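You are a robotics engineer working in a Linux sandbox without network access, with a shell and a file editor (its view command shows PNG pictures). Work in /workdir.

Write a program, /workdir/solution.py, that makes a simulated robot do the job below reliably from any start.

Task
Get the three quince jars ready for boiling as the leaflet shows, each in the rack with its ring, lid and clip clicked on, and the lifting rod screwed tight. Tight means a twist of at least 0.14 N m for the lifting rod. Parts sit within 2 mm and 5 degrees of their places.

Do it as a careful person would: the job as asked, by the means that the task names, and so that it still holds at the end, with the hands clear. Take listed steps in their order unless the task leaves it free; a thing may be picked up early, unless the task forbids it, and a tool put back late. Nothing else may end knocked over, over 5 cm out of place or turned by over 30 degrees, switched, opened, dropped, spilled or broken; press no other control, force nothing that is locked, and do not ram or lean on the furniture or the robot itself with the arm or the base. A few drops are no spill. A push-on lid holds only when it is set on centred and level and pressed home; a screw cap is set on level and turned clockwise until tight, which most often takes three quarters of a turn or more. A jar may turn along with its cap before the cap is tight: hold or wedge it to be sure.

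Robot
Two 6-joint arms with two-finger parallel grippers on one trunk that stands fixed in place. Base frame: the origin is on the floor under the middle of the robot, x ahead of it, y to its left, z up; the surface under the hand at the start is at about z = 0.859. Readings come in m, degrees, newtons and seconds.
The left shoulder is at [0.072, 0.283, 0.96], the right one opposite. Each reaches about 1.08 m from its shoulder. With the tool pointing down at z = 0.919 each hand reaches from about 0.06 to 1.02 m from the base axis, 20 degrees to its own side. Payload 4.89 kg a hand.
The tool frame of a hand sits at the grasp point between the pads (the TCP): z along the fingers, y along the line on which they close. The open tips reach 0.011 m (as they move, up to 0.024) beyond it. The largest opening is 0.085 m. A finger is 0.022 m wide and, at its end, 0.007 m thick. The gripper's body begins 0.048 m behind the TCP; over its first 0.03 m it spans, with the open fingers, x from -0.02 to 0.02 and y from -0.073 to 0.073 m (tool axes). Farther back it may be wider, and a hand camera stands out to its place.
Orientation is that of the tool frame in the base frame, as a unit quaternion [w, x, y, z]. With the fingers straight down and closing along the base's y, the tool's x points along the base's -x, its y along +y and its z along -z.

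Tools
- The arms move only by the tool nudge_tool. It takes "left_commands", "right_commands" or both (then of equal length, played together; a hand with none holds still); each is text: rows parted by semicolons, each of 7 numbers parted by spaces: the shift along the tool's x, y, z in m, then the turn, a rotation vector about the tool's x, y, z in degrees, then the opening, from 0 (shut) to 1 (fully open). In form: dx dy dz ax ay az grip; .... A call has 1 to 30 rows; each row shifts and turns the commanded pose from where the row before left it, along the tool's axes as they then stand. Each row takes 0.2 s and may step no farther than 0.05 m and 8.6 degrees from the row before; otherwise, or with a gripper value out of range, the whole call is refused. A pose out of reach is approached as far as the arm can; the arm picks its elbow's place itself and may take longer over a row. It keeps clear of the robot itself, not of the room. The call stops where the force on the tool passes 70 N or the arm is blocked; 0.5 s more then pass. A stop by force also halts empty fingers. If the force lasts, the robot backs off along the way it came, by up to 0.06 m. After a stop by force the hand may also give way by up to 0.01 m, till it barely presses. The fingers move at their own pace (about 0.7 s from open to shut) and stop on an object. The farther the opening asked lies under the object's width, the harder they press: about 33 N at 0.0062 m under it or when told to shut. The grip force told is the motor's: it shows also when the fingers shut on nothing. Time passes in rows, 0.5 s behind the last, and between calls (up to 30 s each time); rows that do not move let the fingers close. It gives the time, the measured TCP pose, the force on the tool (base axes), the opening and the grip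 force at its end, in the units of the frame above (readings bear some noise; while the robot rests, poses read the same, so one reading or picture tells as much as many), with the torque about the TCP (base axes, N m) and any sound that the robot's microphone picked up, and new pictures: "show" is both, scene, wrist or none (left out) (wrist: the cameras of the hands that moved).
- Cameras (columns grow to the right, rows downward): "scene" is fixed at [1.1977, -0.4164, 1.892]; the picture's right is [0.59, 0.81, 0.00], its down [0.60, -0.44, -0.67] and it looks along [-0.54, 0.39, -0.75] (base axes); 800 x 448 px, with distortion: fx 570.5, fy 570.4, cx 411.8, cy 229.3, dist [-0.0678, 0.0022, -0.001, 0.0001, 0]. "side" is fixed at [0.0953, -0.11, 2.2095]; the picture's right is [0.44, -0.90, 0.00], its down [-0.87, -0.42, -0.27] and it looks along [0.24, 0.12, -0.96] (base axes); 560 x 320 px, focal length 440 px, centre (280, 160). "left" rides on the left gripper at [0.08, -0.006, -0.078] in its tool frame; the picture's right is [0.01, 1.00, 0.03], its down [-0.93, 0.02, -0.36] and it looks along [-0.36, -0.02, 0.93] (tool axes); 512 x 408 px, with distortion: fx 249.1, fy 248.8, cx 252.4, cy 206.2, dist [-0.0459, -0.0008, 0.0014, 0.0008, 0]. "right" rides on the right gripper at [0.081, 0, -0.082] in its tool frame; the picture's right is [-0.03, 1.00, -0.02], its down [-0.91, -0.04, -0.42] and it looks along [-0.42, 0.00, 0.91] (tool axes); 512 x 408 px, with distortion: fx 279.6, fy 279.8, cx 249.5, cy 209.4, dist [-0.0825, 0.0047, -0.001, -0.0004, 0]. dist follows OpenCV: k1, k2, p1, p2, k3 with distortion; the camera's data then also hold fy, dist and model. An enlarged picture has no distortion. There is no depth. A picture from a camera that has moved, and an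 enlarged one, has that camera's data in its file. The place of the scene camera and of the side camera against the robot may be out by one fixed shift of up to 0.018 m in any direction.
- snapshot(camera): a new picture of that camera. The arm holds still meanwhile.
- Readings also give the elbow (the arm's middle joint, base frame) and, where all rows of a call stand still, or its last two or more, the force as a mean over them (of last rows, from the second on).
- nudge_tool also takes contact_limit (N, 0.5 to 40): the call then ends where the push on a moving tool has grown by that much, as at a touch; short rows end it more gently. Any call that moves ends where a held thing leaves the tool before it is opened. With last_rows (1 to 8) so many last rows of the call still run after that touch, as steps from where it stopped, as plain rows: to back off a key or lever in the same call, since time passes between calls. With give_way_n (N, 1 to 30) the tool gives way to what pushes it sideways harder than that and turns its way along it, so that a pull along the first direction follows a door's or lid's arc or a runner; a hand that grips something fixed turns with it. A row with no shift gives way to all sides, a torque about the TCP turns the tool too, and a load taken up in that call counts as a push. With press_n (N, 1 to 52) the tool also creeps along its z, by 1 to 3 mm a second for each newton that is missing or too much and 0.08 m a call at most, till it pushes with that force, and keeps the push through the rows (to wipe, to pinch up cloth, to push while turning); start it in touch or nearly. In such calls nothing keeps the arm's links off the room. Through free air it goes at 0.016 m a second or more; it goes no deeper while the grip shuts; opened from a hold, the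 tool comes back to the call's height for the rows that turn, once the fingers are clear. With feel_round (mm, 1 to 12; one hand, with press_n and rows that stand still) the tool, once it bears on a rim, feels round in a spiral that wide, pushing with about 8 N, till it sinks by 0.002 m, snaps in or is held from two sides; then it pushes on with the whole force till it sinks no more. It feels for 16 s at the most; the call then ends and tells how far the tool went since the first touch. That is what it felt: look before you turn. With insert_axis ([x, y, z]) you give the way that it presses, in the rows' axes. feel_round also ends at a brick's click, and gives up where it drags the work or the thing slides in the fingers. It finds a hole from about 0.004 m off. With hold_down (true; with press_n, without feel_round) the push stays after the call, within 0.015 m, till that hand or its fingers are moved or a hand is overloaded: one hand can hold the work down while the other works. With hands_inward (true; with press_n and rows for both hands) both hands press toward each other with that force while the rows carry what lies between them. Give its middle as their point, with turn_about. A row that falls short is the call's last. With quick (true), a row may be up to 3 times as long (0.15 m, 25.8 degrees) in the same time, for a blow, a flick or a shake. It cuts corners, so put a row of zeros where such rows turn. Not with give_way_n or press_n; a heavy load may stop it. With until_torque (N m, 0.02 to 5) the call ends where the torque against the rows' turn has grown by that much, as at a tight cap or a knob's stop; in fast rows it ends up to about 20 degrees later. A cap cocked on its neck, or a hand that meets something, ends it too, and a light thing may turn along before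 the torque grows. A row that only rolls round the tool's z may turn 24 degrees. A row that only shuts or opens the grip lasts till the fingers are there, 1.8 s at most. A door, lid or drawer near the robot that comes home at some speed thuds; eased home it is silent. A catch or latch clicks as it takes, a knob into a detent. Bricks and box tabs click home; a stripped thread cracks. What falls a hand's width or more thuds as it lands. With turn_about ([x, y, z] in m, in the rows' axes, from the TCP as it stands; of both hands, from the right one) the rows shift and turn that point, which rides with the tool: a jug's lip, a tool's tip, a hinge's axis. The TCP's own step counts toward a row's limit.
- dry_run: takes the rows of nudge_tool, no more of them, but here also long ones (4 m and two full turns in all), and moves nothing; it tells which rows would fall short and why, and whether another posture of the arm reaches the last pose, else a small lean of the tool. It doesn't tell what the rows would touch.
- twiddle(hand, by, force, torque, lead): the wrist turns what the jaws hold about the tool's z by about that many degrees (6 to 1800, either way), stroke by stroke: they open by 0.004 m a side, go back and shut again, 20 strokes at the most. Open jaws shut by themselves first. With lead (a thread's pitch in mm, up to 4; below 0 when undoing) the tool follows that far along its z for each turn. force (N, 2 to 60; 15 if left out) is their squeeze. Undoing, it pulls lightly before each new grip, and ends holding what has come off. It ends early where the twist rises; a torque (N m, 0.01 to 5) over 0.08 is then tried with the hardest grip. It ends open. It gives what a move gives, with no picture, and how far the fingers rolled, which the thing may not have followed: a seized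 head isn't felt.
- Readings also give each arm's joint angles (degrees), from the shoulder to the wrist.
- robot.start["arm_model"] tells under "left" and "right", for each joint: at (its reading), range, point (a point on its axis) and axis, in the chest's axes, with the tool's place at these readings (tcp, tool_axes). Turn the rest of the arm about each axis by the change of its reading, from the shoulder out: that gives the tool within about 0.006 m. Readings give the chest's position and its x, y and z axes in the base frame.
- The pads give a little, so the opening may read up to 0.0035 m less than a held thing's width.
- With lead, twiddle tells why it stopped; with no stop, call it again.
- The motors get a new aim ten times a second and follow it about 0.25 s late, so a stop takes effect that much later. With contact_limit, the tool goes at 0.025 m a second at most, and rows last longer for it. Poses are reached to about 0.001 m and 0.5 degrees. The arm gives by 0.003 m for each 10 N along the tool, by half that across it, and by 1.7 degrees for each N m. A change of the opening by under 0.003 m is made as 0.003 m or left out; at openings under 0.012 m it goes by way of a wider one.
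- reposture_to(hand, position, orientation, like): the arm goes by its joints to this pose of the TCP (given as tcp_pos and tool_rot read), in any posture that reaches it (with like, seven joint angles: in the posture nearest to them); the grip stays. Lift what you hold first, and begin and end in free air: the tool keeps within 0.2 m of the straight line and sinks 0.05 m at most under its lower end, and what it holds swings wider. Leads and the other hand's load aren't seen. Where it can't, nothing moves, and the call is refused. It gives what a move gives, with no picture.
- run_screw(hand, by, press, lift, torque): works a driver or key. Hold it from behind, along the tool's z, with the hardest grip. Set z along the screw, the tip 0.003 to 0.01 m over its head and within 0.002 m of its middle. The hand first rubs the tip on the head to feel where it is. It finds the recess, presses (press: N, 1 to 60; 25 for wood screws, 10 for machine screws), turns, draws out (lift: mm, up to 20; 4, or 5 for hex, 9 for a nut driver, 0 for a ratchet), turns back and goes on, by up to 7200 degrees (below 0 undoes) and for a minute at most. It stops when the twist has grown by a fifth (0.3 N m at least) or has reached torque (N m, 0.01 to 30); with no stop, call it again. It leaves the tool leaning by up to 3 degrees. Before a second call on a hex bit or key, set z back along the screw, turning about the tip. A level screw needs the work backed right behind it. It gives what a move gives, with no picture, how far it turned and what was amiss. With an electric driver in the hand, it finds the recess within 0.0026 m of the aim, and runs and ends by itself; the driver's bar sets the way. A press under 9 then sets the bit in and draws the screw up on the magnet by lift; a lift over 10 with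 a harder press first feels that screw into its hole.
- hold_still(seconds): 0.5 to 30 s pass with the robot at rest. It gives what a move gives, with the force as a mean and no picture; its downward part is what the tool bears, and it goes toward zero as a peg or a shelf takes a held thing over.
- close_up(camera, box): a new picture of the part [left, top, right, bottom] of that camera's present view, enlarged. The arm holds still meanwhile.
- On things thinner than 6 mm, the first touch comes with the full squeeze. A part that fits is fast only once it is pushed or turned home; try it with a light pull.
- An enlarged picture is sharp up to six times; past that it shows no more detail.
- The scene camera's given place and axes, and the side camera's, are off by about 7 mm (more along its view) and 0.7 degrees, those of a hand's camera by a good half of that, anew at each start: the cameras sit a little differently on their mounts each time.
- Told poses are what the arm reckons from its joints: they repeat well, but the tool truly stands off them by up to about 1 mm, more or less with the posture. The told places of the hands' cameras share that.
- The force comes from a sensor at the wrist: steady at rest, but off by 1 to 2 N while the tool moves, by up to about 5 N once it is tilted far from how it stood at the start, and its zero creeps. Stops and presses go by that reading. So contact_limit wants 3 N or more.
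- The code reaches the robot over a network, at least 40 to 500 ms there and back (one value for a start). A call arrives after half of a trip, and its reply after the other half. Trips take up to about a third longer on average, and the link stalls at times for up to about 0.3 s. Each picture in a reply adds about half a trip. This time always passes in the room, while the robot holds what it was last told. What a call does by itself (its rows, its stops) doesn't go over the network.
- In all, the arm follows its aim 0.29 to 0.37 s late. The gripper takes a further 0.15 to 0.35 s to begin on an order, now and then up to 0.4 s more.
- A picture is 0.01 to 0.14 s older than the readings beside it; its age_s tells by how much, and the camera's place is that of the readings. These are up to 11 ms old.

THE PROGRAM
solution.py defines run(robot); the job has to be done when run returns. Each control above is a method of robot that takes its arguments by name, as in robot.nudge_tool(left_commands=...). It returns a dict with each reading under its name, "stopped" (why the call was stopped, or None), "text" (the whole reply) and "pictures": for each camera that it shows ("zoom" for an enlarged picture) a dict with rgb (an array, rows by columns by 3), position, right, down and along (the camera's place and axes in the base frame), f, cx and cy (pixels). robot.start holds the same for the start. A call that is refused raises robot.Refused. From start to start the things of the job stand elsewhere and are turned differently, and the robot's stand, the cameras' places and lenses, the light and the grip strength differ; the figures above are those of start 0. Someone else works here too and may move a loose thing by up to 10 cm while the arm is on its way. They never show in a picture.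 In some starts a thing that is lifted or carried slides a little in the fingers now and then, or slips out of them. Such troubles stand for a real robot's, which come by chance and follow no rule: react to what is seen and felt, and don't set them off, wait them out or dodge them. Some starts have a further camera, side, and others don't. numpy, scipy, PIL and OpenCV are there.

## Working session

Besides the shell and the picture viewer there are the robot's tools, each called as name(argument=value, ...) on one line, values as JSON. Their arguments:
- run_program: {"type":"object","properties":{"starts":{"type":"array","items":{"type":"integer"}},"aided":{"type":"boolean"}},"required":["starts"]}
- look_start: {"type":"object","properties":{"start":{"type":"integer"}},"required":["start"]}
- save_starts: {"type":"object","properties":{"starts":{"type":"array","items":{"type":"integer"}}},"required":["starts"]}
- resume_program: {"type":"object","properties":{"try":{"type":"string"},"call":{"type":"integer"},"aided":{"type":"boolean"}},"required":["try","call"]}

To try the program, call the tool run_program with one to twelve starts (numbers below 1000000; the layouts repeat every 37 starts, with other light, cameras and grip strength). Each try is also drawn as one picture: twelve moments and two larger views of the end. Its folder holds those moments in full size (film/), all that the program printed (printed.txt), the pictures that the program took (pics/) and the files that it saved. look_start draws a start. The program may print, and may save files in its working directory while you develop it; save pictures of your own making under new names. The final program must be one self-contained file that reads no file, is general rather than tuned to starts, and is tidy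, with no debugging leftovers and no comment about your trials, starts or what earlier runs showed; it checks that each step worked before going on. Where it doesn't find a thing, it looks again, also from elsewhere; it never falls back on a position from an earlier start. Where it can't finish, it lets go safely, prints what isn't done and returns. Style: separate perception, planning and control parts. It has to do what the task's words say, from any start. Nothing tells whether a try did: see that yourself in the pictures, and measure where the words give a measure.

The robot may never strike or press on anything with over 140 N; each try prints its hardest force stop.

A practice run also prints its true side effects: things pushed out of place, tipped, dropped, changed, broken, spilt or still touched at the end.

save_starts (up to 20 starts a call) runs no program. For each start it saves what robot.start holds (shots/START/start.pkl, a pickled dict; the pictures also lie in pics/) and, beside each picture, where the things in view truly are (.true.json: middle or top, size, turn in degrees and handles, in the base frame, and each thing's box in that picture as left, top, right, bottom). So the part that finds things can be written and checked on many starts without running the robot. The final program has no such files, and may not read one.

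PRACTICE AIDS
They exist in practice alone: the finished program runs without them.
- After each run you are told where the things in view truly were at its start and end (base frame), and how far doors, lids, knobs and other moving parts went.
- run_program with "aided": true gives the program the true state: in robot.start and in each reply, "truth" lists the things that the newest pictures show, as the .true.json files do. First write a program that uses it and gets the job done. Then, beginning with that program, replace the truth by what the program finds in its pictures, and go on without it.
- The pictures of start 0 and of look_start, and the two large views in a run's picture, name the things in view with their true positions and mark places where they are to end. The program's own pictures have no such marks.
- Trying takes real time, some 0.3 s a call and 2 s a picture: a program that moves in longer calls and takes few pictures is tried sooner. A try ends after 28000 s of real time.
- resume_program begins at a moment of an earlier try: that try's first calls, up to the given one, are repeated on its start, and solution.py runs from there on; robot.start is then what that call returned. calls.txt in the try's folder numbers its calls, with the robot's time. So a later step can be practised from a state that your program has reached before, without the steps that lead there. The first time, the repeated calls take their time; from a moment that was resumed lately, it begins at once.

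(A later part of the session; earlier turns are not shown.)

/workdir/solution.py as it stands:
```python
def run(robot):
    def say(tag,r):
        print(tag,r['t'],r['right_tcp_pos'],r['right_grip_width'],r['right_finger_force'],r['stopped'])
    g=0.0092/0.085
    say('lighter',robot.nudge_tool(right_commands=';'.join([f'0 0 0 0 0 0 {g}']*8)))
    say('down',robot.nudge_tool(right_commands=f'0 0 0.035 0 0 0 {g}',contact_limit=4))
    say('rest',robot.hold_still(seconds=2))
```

```bash
cd /workdir && ls dev dev/src && wc -l dev/src/*.py && cat dev/build.sh
```

```text
dev:
build.sh
dbg.py
ed.py
exp10.py
exp8.py
exp9.py
lg.sh
m.py
mont.py
old
plan_view.py
rec.py
src
stats.py
t_arms.py
t_cands.py
t_col.py
t_grip.py
t_held.py
t_ho.py
t_mod.py
t_near.py
t_near_sum.py
t_pts.py
t_route.py
t_rz.py
t_search.py
t_seated.py
t_v.py
util.py
v.py

dev/src:
a_geometry.py
b_shapes.py
c_view.py
d_rack.py
e_fit.py
h_arm.py
i_plan.py
k_hand.py
m_lookout.py
n_job.py
  110 dev/src/a_geometry.py
  257 dev/src/b_shapes.py
  131 dev/src/c_view.py
  154 dev/src/d_rack.py
  239 dev/src/e_fit.py
   60 dev/src/h_arm.py
  183 dev/src/i_plan.py
  216 dev/src/k_hand.py
  260 dev/src/m_lookout.py
  314 dev/src/n_job.py
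 1924 total
#!/bin/bash
# build.sh [exp file]: without argument builds the final program
cd /workdir
if [ -z "$1" ]; then cat dev/src/*.py > solution.py; else cat dev/src/*.py dev/rec.py "$@" > solution.py; fi
python3 -c "import ast;ast.parse(open('/workdir/solution.py').read())"
```

```bash
cd /workdir && cat dev/src/a_*.py dev/src/b_*.py dev/src/c_*.py
```

```text
import itertools
import re
from contextlib import suppress
from dataclasses import dataclass
from functools import cached_property

import cv2
import numpy as np
from scipy import ndimage
from scipy.optimize import least_squares
from scipy.spatial import cKDTree
from scipy.spatial.transform import Rotation

# ======================================================================================
# Geometry: poses are 4 x 4 matrices, lengths are in metres and angles in degrees
# ======================================================================================

MM = 1e-3
EX, EY, EZ = np.eye(3)
DOWN = np.diag([-1.0, 1.0, -1.0])


def unit(v):
    v = np.asarray(v, float)
    return v / np.maximum(np.linalg.norm(v, axis=-1, keepdims=True), 1e-12)


def norm(v):
    return np.linalg.norm(v, axis=-1)


def rot(axis, degrees):
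    return cv2.Rodrigues(unit(axis) * np.radians(degrees))[0]


def rotvec(R):
    return Rotation.from_matrix(R).as_rotvec(degrees=True)


def pose(R=None, p=(0.0, 0.0, 0.0)):
    T = np.eye(4)
    if R is not None:
        T[:3, :3] = R
    T[:3, 3] = p
    return T


def small_pose(x):
    """The pose for a shift x[:3] and a rotation vector x[3:] in radians."""
    return pose(cv2.Rodrigues(np.array(x[3:6], float))[0], x[:3])


def inverse(T):
    return pose(T[:3, :3].T, -T[:3, :3].T @ T[:3, 3])


def apply(T, points):
    return np.asarray(points, float) @ T[:3, :3].T + T[:3, 3]


def shifted(T, by):
    return pose(T[:3, :3], T[:3, 3] + by)


def turned(T, R, about):
    return pose(R @ T[:3, :3], about + R @ (T[:3, 3] - about))


def backed(T, by):
    """The pose drawn back along its own z axis."""
    return shifted(T, -by * T[:3, 2])


def apart(a, b, points):
    """How far the points move at most between two poses."""
    return norm(apply(a, points) - apply(b, points)).max()


def axes(z, x=None, y=None):
    """The rotation with this z axis whose x (or y) axis is nearest to the one given."""
    z = unit(z)
    if y is not None:
        x = np.cross(y, z)
    elif x is None:
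        x = EX if abs(z[0]) < 0.9 else EY
    y = unit(np.cross(z, x))
    return np.column_stack([np.cross(y, z), y, z])


def heading(v):
    return np.degrees(np.arctan2(v[1], v[0]))


def direction(degrees):
    a = np.radians(degrees)
    return np.stack([np.cos(a), np.sin(a), 0 * a], -1)


def angle_between(a, b):
    return np.degrees(np.arccos(np.clip(unit(a) @ unit(b), -1, 1)))


def wrap(degrees, period=360.0):
    return (degrees + period / 2) % period - period / 2


def circle(radius, z=0.0, n=48):
    return direction(np.arange(n) * 360.0 / n) * radius + EZ * z


# ======================================================================================
# Shapes: the gripper, and the parts at full scale (a set's scale is measured on its rack)
# ======================================================================================

NOMINAL_TABLE = 0.859
FULL_OPENING = 0.085
BOARD_HEIGHT = 12 * MM
PLATE_HEIGHT = 8 * MM
COLLAR_HEIGHT = 15 * MM
HOLE_PITCH = 12 * MM
RACK_HOLES = np.array([(i, j, 0) for i in range(-7, 8) for j in range(-7, 8)
                       if 1 < i * i + j * j <= 50]) * HOLE_PITCH
SEATS = direction(np.array([90.0, 210.0, 330.0])) * 55.8 * MM


def tip_reach(width):
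    """How far the finger tips lie beyond the TCP at this opening."""
    return np.sqrt(0.05749 ** 2 - (width / 2 - 0.0055) ** 2) - 0.0333


def gripper_boxes(width):
    """Boxes (low and high corner) that cover the hand; the last two are camera and wrist."""
    gap, tip = width / 2 / MM, tip_reach(width) / MM
    finger = [(11, gap, gap + 7.5, tip), (11, gap, gap + 13, tip - 4),
              (14, gap, gap + 22, tip - 30), (20, gap - 8, gap + 32, tip - 40),
              (20, gap - 20, max(gap + 32, 48), tip - 55)]
    boxes = [[(-x, a, -300), (x, b, z)] for x, inner, outer, z in finger
             for a, b in ((inner, outer), (-outer, -inner))]
    boxes += [[(a, -y, -300), (b, y, z)] for a, b, y, z in
              [(-20, 20, 66, -50), (-57, 38, 43, -78), (0, 104, 20, -78), (-60, 60, 60, -190)]]
    return np.array(boxes) * MM


def box_cloud(boxes):
    """Points spread over the boxes, the closer together the nearer the finger tips."""
    shares = np.array(list(itertools.product((0, 0.5, 1), (0, 0.5, 1), 1 - np.linspace(0, 1, 7) ** 2)))
    return (boxes[:, None, 0] + shares * (boxes[:, None, 1] - boxes[:, None, 0])).reshape(-1, 3)


def clearance(T, boxes, points, ample=0.04):
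    """The signed distance between the points and the boxes at pose T, up to an ample one."""
    points = apply(inverse(T), points)
    points = points[((points > boxes[:, 0].min(0) - ample) & (points < boxes[:, 1].max(0) + ample)).all(1)]
    out = np.maximum(boxes[:, None, 0] - points, points - boxes[:, None, 1])
    return (norm(np.maximum(out, 0)) + np.minimum(out.max(-1), 0)).min(initial=ample)


def walk(corners, spacing):
    """Evenly spaced points along a chain of straight pieces, and its direction at them."""
    pieces = np.diff(corners, axis=0)
    ends = np.cumsum(norm(pieces))
    count = max(int(ends[-1] / spacing), 1)
    along = (np.arange(count) + 0.5) * ends[-1] / count
    piece = np.searchsorted(ends, along)
    return corners[piece + 1] - unit(pieces[piece]) * (ends[piece] - along)[:, None], unit(pieces[piece])


class Turned:
    """A solid of revolution about z. `profile` is its outer line and `rims` are the circles that
    show on it, both as (radius, z); `inner_rims` show through its glass."""

    round = True

    def __init__(self, scale, profile, rims, inner_rims=()):
        self.profile = np.array(profile) * MM * scale
        self.flank, self.slope = walk(self.profile, 2.5 * MM)
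        circles = [circle(r * MM * scale, z * MM * scale, int(1.6 * r) + 6)
                   for r, z in (*rims, *inner_rims)]
        self.points = np.vstack(circles)
        self.clear = np.arange(len(self.points)) >= sum(map(len, circles[:len(rims)]))
        self.cloud = np.vstack([circle(r, z, int(1.5 * r / MM) + 4) for r, z in (*self.profile, *self.flank)])
        self.middle = EZ * self.profile[-1, 1] / 2

    def outline(self, eye):
        """The points and directions of the edges that show from there."""
        (r, z), (dr, dz) = self.flank.T, self.slope.T
        cosine = (r + dr / np.maximum(dz, 1e-6) * (eye[2] - z)) / max(norm(eye[:2]), 1e-6)
        shows = np.abs(cosine) < 0.97
        spread = np.degrees(np.arccos(cosine[shows]))
        outward = direction(heading(eye) + np.r_[spread, -spread])
        r, z, dr, dz = (np.tile(v[shows], 2)[:, None] for v in (r, z, dr, dz))
        points = np.vstack([self.points, outward * r + EZ * z])
        tangents = np.vstack([unit(np.cross(EZ, self.points)), outward * dr + EZ * dz])
        way = points + unit(eye - points) * np.geomspace(2 * MM, 0.14, 20)[:, None, None]
        wall = np.interp(way[..., 2], self.profile[:, 1], self.profile[:, 0], 0, 0)
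        shows = (norm(way[..., :2]) > wall - 0.4 * MM).all(0)
        shows[:len(self.clear)] |= self.clear
        return points[shows], tangents[shows]


class Extruded:
    """A flat figure drawn out between two heights, then turned by R. Its `loops` run with the
    material on their left. Unless it is `shiny`, only its silhouette shows."""

    round = False

    def __init__(self, scale, loops, heights, R=np.eye(3), shiny=False):
        loops = [np.c_[loop, np.zeros(len(loop))] * MM * scale for loop in loops]
        self.heights, self.R, self.shiny = np.array(heights) * MM * scale, R, shiny
        self.starts = np.vstack(loops)
        self.sides = np.vstack([np.roll(loop, -1, 0) - loop for loop in loops])
        before = np.vstack([loop - np.roll(loop, 1, 0) for loop in loops])
        sharp = (unit(before) * unit(self.sides)).sum(1) < 0.8
        line, along = (np.vstack(v) for v in
                       zip(*(walk(np.vstack([loop, loop[0]]), 2.5 * MM) for loop in loops)))
        groups = [(line + EZ * z, along, np.cross(along, EZ)) for z in self.heights]
        outward = unit(np.cross(unit(before) + unit(self.sides), EZ))[sharp]
        for z in np.arange(self.heights[0] + 3.5 * MM, self.heights[1] - MM, 4.5 * MM):
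            groups.append((self.starts[sharp] + EZ * z, 0 * outward + EZ, outward))
        self.points, self.tangents, self.outward = (np.vstack(v) for v in zip(*groups))
        self.cloud = self.points @ R.T
        self.middle = (self.cloud.min(0) + self.cloud.max(0)) / 2

    def outline(self, eye):
        """The points and directions of the edges that show from there."""
        def cross(a, b):
            return a[..., 0] * b[..., 1] - a[..., 1] * b[..., 0]

        sight = (eye @ self.R - self.points)[:, None]
        offset = self.starts - (self.points + self.outward * 0.02 * MM)[:, None]
        slant = cross(sight, self.sides) + 1e-15
        way, share = cross(offset, self.sides) / slant, cross(offset, sight) / slant
        z = self.points[:, 2:] + way * sight[..., 2]
        shows = ~((way > 0) & (share >= 0) & (share <= 1)
                  & (z > self.heights[0]) & (z < self.heights[1])).any(1)
        if not self.shiny:
            near_face = (self.points[:, 2] - self.heights.mean()) * sight[:, 0, 2] > 0
            shows &= ~near_face | ((self.outward * sight[:, 0]).sum(1) < 0)
        return self.cloud[shows], self.tangents[shows] @ self.R.T


@dataclass
class Grip:
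    """A way to hold a part. T is the TCP in the part's frame, and `gaps` are the rooms that may
    be left between each pad and the part on the way in, the best first."""

    T: np.ndarray
    width: float
    cost: float
    placing: bool
    gaps: np.ndarray


@dataclass(eq=False)
class Part:
    """A kind of part. It lies about as one of `rests`. Its `swatch` points differ from their
    surroundings by one unit of `tint`, which weighs logarithmic red, green and blue. Fitted,
    its origin is `seat` over the rack's plate, and from `entry` higher it is clear to move.
    It looks the same again after a turn by `period`. Other things agree with its outline by
    `likeness` at most."""

    name: str
    shape: object
    rests: list
    grips: list
    seat: float
    entry: float
    swatch: np.ndarray = None
    tint: tuple = None
    period: float = 1.0
    likeness: float = 0.45

    @property
    def radius(self):
        return norm(self.shape.cloud - self.shape.middle).max()

    def middle(self, T):
        return apply(T, self.shape.middle)


def grips(scale, centre, closing, approach, width, depth, cost=0.0, placing=False, gaps=(8, 5, 2.5)):
    """The two grips that close on the centre with the finger tips `depth` beyond it (in mm)."""
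    width *= MM * scale
    place = (centre + approach * depth) * MM * scale - approach * tip_reach(width)
    return [Grip(pose(axes(approach, y=side * closing), place), width, cost, placing,
                 np.array(gaps) * MM) for side in (1, -1)]


def round_grips(scale, z, lean, width, depth, cost=0.0, placing=False):
    """Grips all round a turned part, coming in at `lean` from its top."""
    return [grip for closing in direction(np.arange(0, 360 if lean else 180, 15))
            for grip in grips(scale, EZ * z, closing, rot(closing, lean) @ -EZ, width, depth, cost,
                              placing)]


def spun(turns, step, span=360):
    return [rot(EZ, yaw) @ R for R in turns for yaw in range(0, span, step)]


def jar(scale):
    shape = Turned(scale, [(25, 0), (27, 2), (27, 50), (24.5, 54.5), (27, 58), (27, 63.5), (21, 63.6),
                           (21, 71.5), (20, 73)], [(27, 63.5), (26.3, 1)], [(18, 69)])
    holds = (round_grips(scale, 50, 0, 54, 8, placing=True)
             + round_grips(scale, 50, 20, 54, 8, 1, placing=True)
             + round_grips(scale, 14, 150, 54, 8, 1))
    for lean in (70, 90, 110):
        holds += round_grips(scale, 20, lean, 54, 9, 1)
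    return Part("jar", shape, [np.eye(3)] + spun([rot(EY, 15)], 45) + spun([rot(EY, 90)], 10), holds,
                0.0, 17 * MM, np.vstack([circle(0.012, z, 8) for z in (0.02, 0.035, 0.05)]), (-5, 10, -5))


def ring(scale):
    rim = direction(np.linspace(12, 348, 37))[:, :2] * 27
    tab = [(36.5, -4.9), (38.5, -3), (38.5, 3), (36.5, 4.9)]
    shape = Extruded(scale, [np.vstack([rim, tab]), circle(21.3, n=36)[::-1, :2]], (0, 3), rot(EZ, 90))
    holds = [grips(scale, EY * (29 + 11 / scale), direction(turn + twist), -EZ, 11, 0,
                   cost + abs(twist) / 4, placing=True, gaps=(2.2 + abs(twist) / 8,))[0]
             for turn, cost in ((180, 0), (0, 8)) for twist in (0, -4, 4, -8, 8)]
    return Part("ring", shape, spun([np.eye(3)] + spun([rot(EY, 22)], 60), 15), holds,
                63.6 * MM * scale, 11 * MM, circle(0.024, 0.003, 24) * scale, (2.5, -2.5, 0), 360)


def lid(scale):
    shape = Turned(scale, [(27, 0), (27, 12.4), (25.5, 14)], [(27, 0)], [(26.8, 12.5), (21.7, 8.2)])
    holds = [grip for lean, depth, cost in ((0, 4, 0), (0, 1, 0.8), (14, 2, 1))
             for grip in round_grips(scale, 7, lean, 54, depth, cost, placing=True)]
    return Part("lid", shape, [np.eye(3)] + spun([rot(EY, 18)], 45), holds, 66.6 * MM * scale, 8 * MM,
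                np.vstack([circle(r, 0.01, 12) for r in (0.01, 0.017)]), (-4, 8, -4))


def clip(scale):
    half = np.array([(31, -28.5), (26.5, -25.2), (29.2, -21.8), (29.2, -2.5), (27, 0), (15, 0),
                     (11, 11.2)])
    line = np.vstack([half, half[::-1] * [-1, 1]])
    outward = unit(np.diff(line, axis=0))[:, ::-1] * [1, -1]
    mitre = np.vstack([outward[0], outward]) + np.vstack([outward, outward[-1]])
    mitre /= (mitre ** 2).sum(1, keepdims=True)
    shape = Extruded(scale, [np.vstack([line + mitre, (line - mitre)[::-1]])], (-6, 6), rot(EX, 90), True)
    holds = [grip for lean in (0, -14, 14, -28, 28)
             for grip in grips(scale, EZ * 11, EY, rot(EY, lean) @ -EZ, 12, 8 - abs(lean) / 9,
                               abs(lean) / 14, placing=True, gaps=(7, 4))]
    for side, depth in itertools.product((EY, -EY), (4.5, 2, -0.5)):
        shallow = (4.5 - depth) / 4
        for lean in (-20, 0, 20):
            holds += grips(scale, EZ * -11, EX, rot(EX, lean) @ side, 62.6, depth, 1 + shallow + abs(lean) / 40)
        for x in (-28.6, 28.6):
            holds += grips(scale, EX * x - EZ * 19, EX, side, 5.3, depth, 2.5 + shallow, gaps=(6, 3))
    for lean in (-148, -130, 130, 148):
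        holds += grips(scale, EZ * -24, EX, rot(EX, lean) @ -EZ, 62.6, 8, 2)
    on_side = rot(EX, 90)
    rests = (spun([on_side] + [rot(direction(a), 18) @ on_side for a in range(0, 360, 90)], 10)
             + spun([np.eye(3), rot(EX, 180)], 10, 180)
             + spun([rot(EX, 50), rot(EX, 140), rot(EY, 25), rot(EY, 150)], 15))
    return Part("clip", shape, rests, holds, 81.2 * MM * scale, 31 * MM, period=180, likeness=0.52)


def rod(scale):
    shape = Turned(scale, [(7.5, 0), (7.5, 14), (5, 19), (5, 112), (10.6, 112.1), (9.3, 120.5),
                           (14, 121), (16, 124), (16, 140.5), (14.6, 143.3), (11, 145)],
                   [(7.5, 0), (5, 112), (12.5, 144.5)])
    holds = round_grips(scale, 133, 0, 32, 8, placing=True)
    for z, lean, depth in itertools.product((34, 50, 66, 82, 96), (70, 90, 110), (7, 4, 2)):
        holds += round_grips(scale, z, lean, 10, depth, 1 + abs(z - 70) / 40 + (7 - depth) / 5)
    return Part("rod", shape, [np.eye(3)] + spun([rot(EY, t) for t in (74, 80, 86, 92, 98)], 4), holds,
                11.5 * MM * scale, 13 * MM, circle(0.008, 0.133, 12) * scale, (-1, -1, -1))


# ======================================================================================
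# Perception: pictures, and the points in space that several of them agree on
# ======================================================================================

FAINT_EDGE = 0.035


class View:
    """A picture without distortion. `fix` corrects the camera pose that the robot tells, and
    `blockers` are the poses and boxes of the hands."""

    def __init__(self, picture, fix=np.eye(4), blockers=()):
        self.rgb = np.ascontiguousarray(picture["rgb"])
        frame = np.column_stack([picture["right"], picture["down"], picture["along"]])
        self.told = pose(Rotation.from_matrix(frame).as_matrix(), picture["position"])
        self.T = self.told @ fix
        self.f = np.array([picture["f"], picture.get("fy", picture["f"])], float)
        self.centre = np.array([picture["cx"], picture["cy"]], float) - 0.5
        self.size = np.array(self.rgb.shape[1::-1])
        self.blockers = blockers

    @property
    def eye(self):
        return self.T[:3, 3]

    def project(self, points, T=None):
        q = apply(inverse(self.T if T is None else T), points)
        return q[..., :2] / np.maximum(q[..., 2:], 1e-4) * self.f + self.centre

    def rays(self, pixels):
        """The steps from the eye through the pixels, each to a depth of one."""
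        return ((pixels - self.centre) / self.f) @ self.T[:3, :2].T + self.T[:3, 2]

    def on_plane(self, pixels, z):
        rays = self.rays(pixels)
        return self.eye + rays * ((z - self.eye[2]) / np.minimum(rays[..., 2], -1e-3))[..., None]

    def inside(self, pixels, margin=1):
        return ((pixels >= margin) & (pixels <= self.size - 1 - margin)).all(-1)

    def pixel_size(self, point):
        """The length that one pixel covers at this point."""
        return max((point - self.eye) @ self.T[:3, 2], 0.02) / self.f[0]

    def warp(self, image, origin, column_step, row_step, size):
        """The image as it shows on a flat grid in space."""
        K = np.array([[self.f[0], 0, self.centre[0]], [0, self.f[1], self.centre[1]], [0, 0, 1]])
        H = K @ self.T[:3, :3].T @ np.column_stack([column_step, row_step, origin - self.eye])
        return cv2.warpPerspective(image, H, tuple(int(n) for n in size),
                                   flags=cv2.INTER_LINEAR | cv2.WARP_INVERSE_MAP)

    def hidden(self, points, margin=1.5 * MM):
        """Which of the points lie behind a hand."""
        hidden = np.zeros(len(points), bool)
        for T, boxes in self.blockers:
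            eye = apply(inverse(T), self.eye)
            sight = apply(inverse(T), points) - eye + 1e-9
            for low, high in boxes:
                a, b = (low - margin - eye) / sight, (high + margin - eye) / sight
                enter, leave = np.minimum(a, b).max(1), np.maximum(a, b).min(1)
                hidden |= (enter < leave) & (enter < 1) & (leave > 0)
        return hidden

    @cached_property
    def free(self):
        """Mask of the pixels that show no hand."""
        u, v = np.meshgrid(*(np.linspace(0, n - 1, 64) for n in self.size))
        free = ~self.hidden(self.eye + self.rays(np.c_[u.ravel(), v.ravel()]))
        free = cv2.erode(free.reshape(u.shape).astype(np.uint8), np.ones((2, 2)))
        return cv2.resize(free, tuple(self.size), interpolation=cv2.INTER_NEAREST)

    def levels(self, blur):
        """Logarithmic brightness, in which contrast does not depend on the light."""
        return np.log(cv2.GaussianBlur(self.rgb.astype(np.float32), (0, 0), blur) + 20)

    @cached_property
    def edges(self):
        return edge_field(self.rgb, 0.8)


def edge_field(rgb, blur):
    """Squared colour contrast at each pixel, as a vector at twice the angle of its normal."""
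    smooth = cv2.GaussianBlur(rgb.astype(np.float32), (0, 0), blur)
    faint = (cv2.blur(smooth, (15, 15)) + 20) * (32 * FAINT_EDGE)
    gx, gy = cv2.Scharr(smooth, -1, 1, 0) / faint, cv2.Scharr(smooth, -1, 0, 1) / faint
    return cv2.merge([cv2.transform(v, np.ones((1, 3))) for v in (gx * gx - gy * gy, 2 * gx * gy)])


def sample(image, pixels):
    """The image at a two-dimensional array of places."""
    return cv2.remap(image, pixels.astype(np.float32), None, cv2.INTER_LINEAR)


def stereo_points(view, others, near, far):
    """The edges in a view, placed in space where two neighbouring views agree on their depth."""
    def texture(v):
        return (v.levels(1.2) - v.levels(5.0)) * v.free[..., None]

    def window(a, b):
        return cv2.blur(cv2.transform(a * b, np.ones((1, 3))), (5, 5))

    own = np.ascontiguousarray(texture(view)[::2, ::2])
    shades = np.clip((view.levels(1.2)[::2, ::2] - 3) * 95, 0, 255).astype(np.uint8)
    edge = (cv2.Canny(shades, 14, 26) > 0) & (cv2.erode(view.free, np.ones((9, 9)))[::2, ::2] > 0)
    baseline = max(norm(v.eye - view.eye) for v in others)
    nearness = np.arange(-0.05, 1 / near, 1.5 / (view.f[0] * baseline))
    corner, right, below = view.rays(np.array([[0, 0], [2, 0], [0, 2]]))
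    match = np.ones((len(nearness), edge.sum()), np.float32)
    own_energy = window(own, own)[edge]
    for other in others:
        theirs = texture(other)
        for i, k in enumerate(nearness):
            seen = other.warp(theirs, view.eye + corner / k, (right - corner) / k,
                              (below - corner) / k, edge.shape[::-1])
            energy = window(seen, seen)[edge]
            scale = 0.5 * np.sqrt(np.abs(own_energy * energy)) + 0.25 * (own_energy + energy)
            match[i] = np.minimum(match[i], window(own, seen)[edge] / (scale + 5e-5))
    column = np.arange(match.shape[1])
    best = np.clip(match.argmax(0), 1, len(nearness) - 2)
    before, peak, after = (match[best + i, column] for i in (-1, 0, 1))
    rival = np.where(np.abs(np.arange(len(nearness))[:, None] - best) > 4, match, -1).max(0)
    sure = (peak > 0.7) & (1 - rival > 2.0 * (1 - peak)) & (peak >= np.maximum(before, after))
    between = 0.5 * (after - before) / np.maximum(2 * peak - before - after, 1e-6)
    depth = 1 / np.interp(best + between, np.arange(len(nearness)), nearness)
    sure &= (depth > 0) & (depth < far)
    pixels = np.argwhere(edge)[:, ::-1] * 2
    company = np.c_[pixels / 2, (best + between) * 2][sure]
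    crowded = cKDTree(company).query_ball_point(company, 6, return_length=True) >= 7
    return (view.eye + view.rays(pixels) * depth[:, None])[sure][crowded]
```

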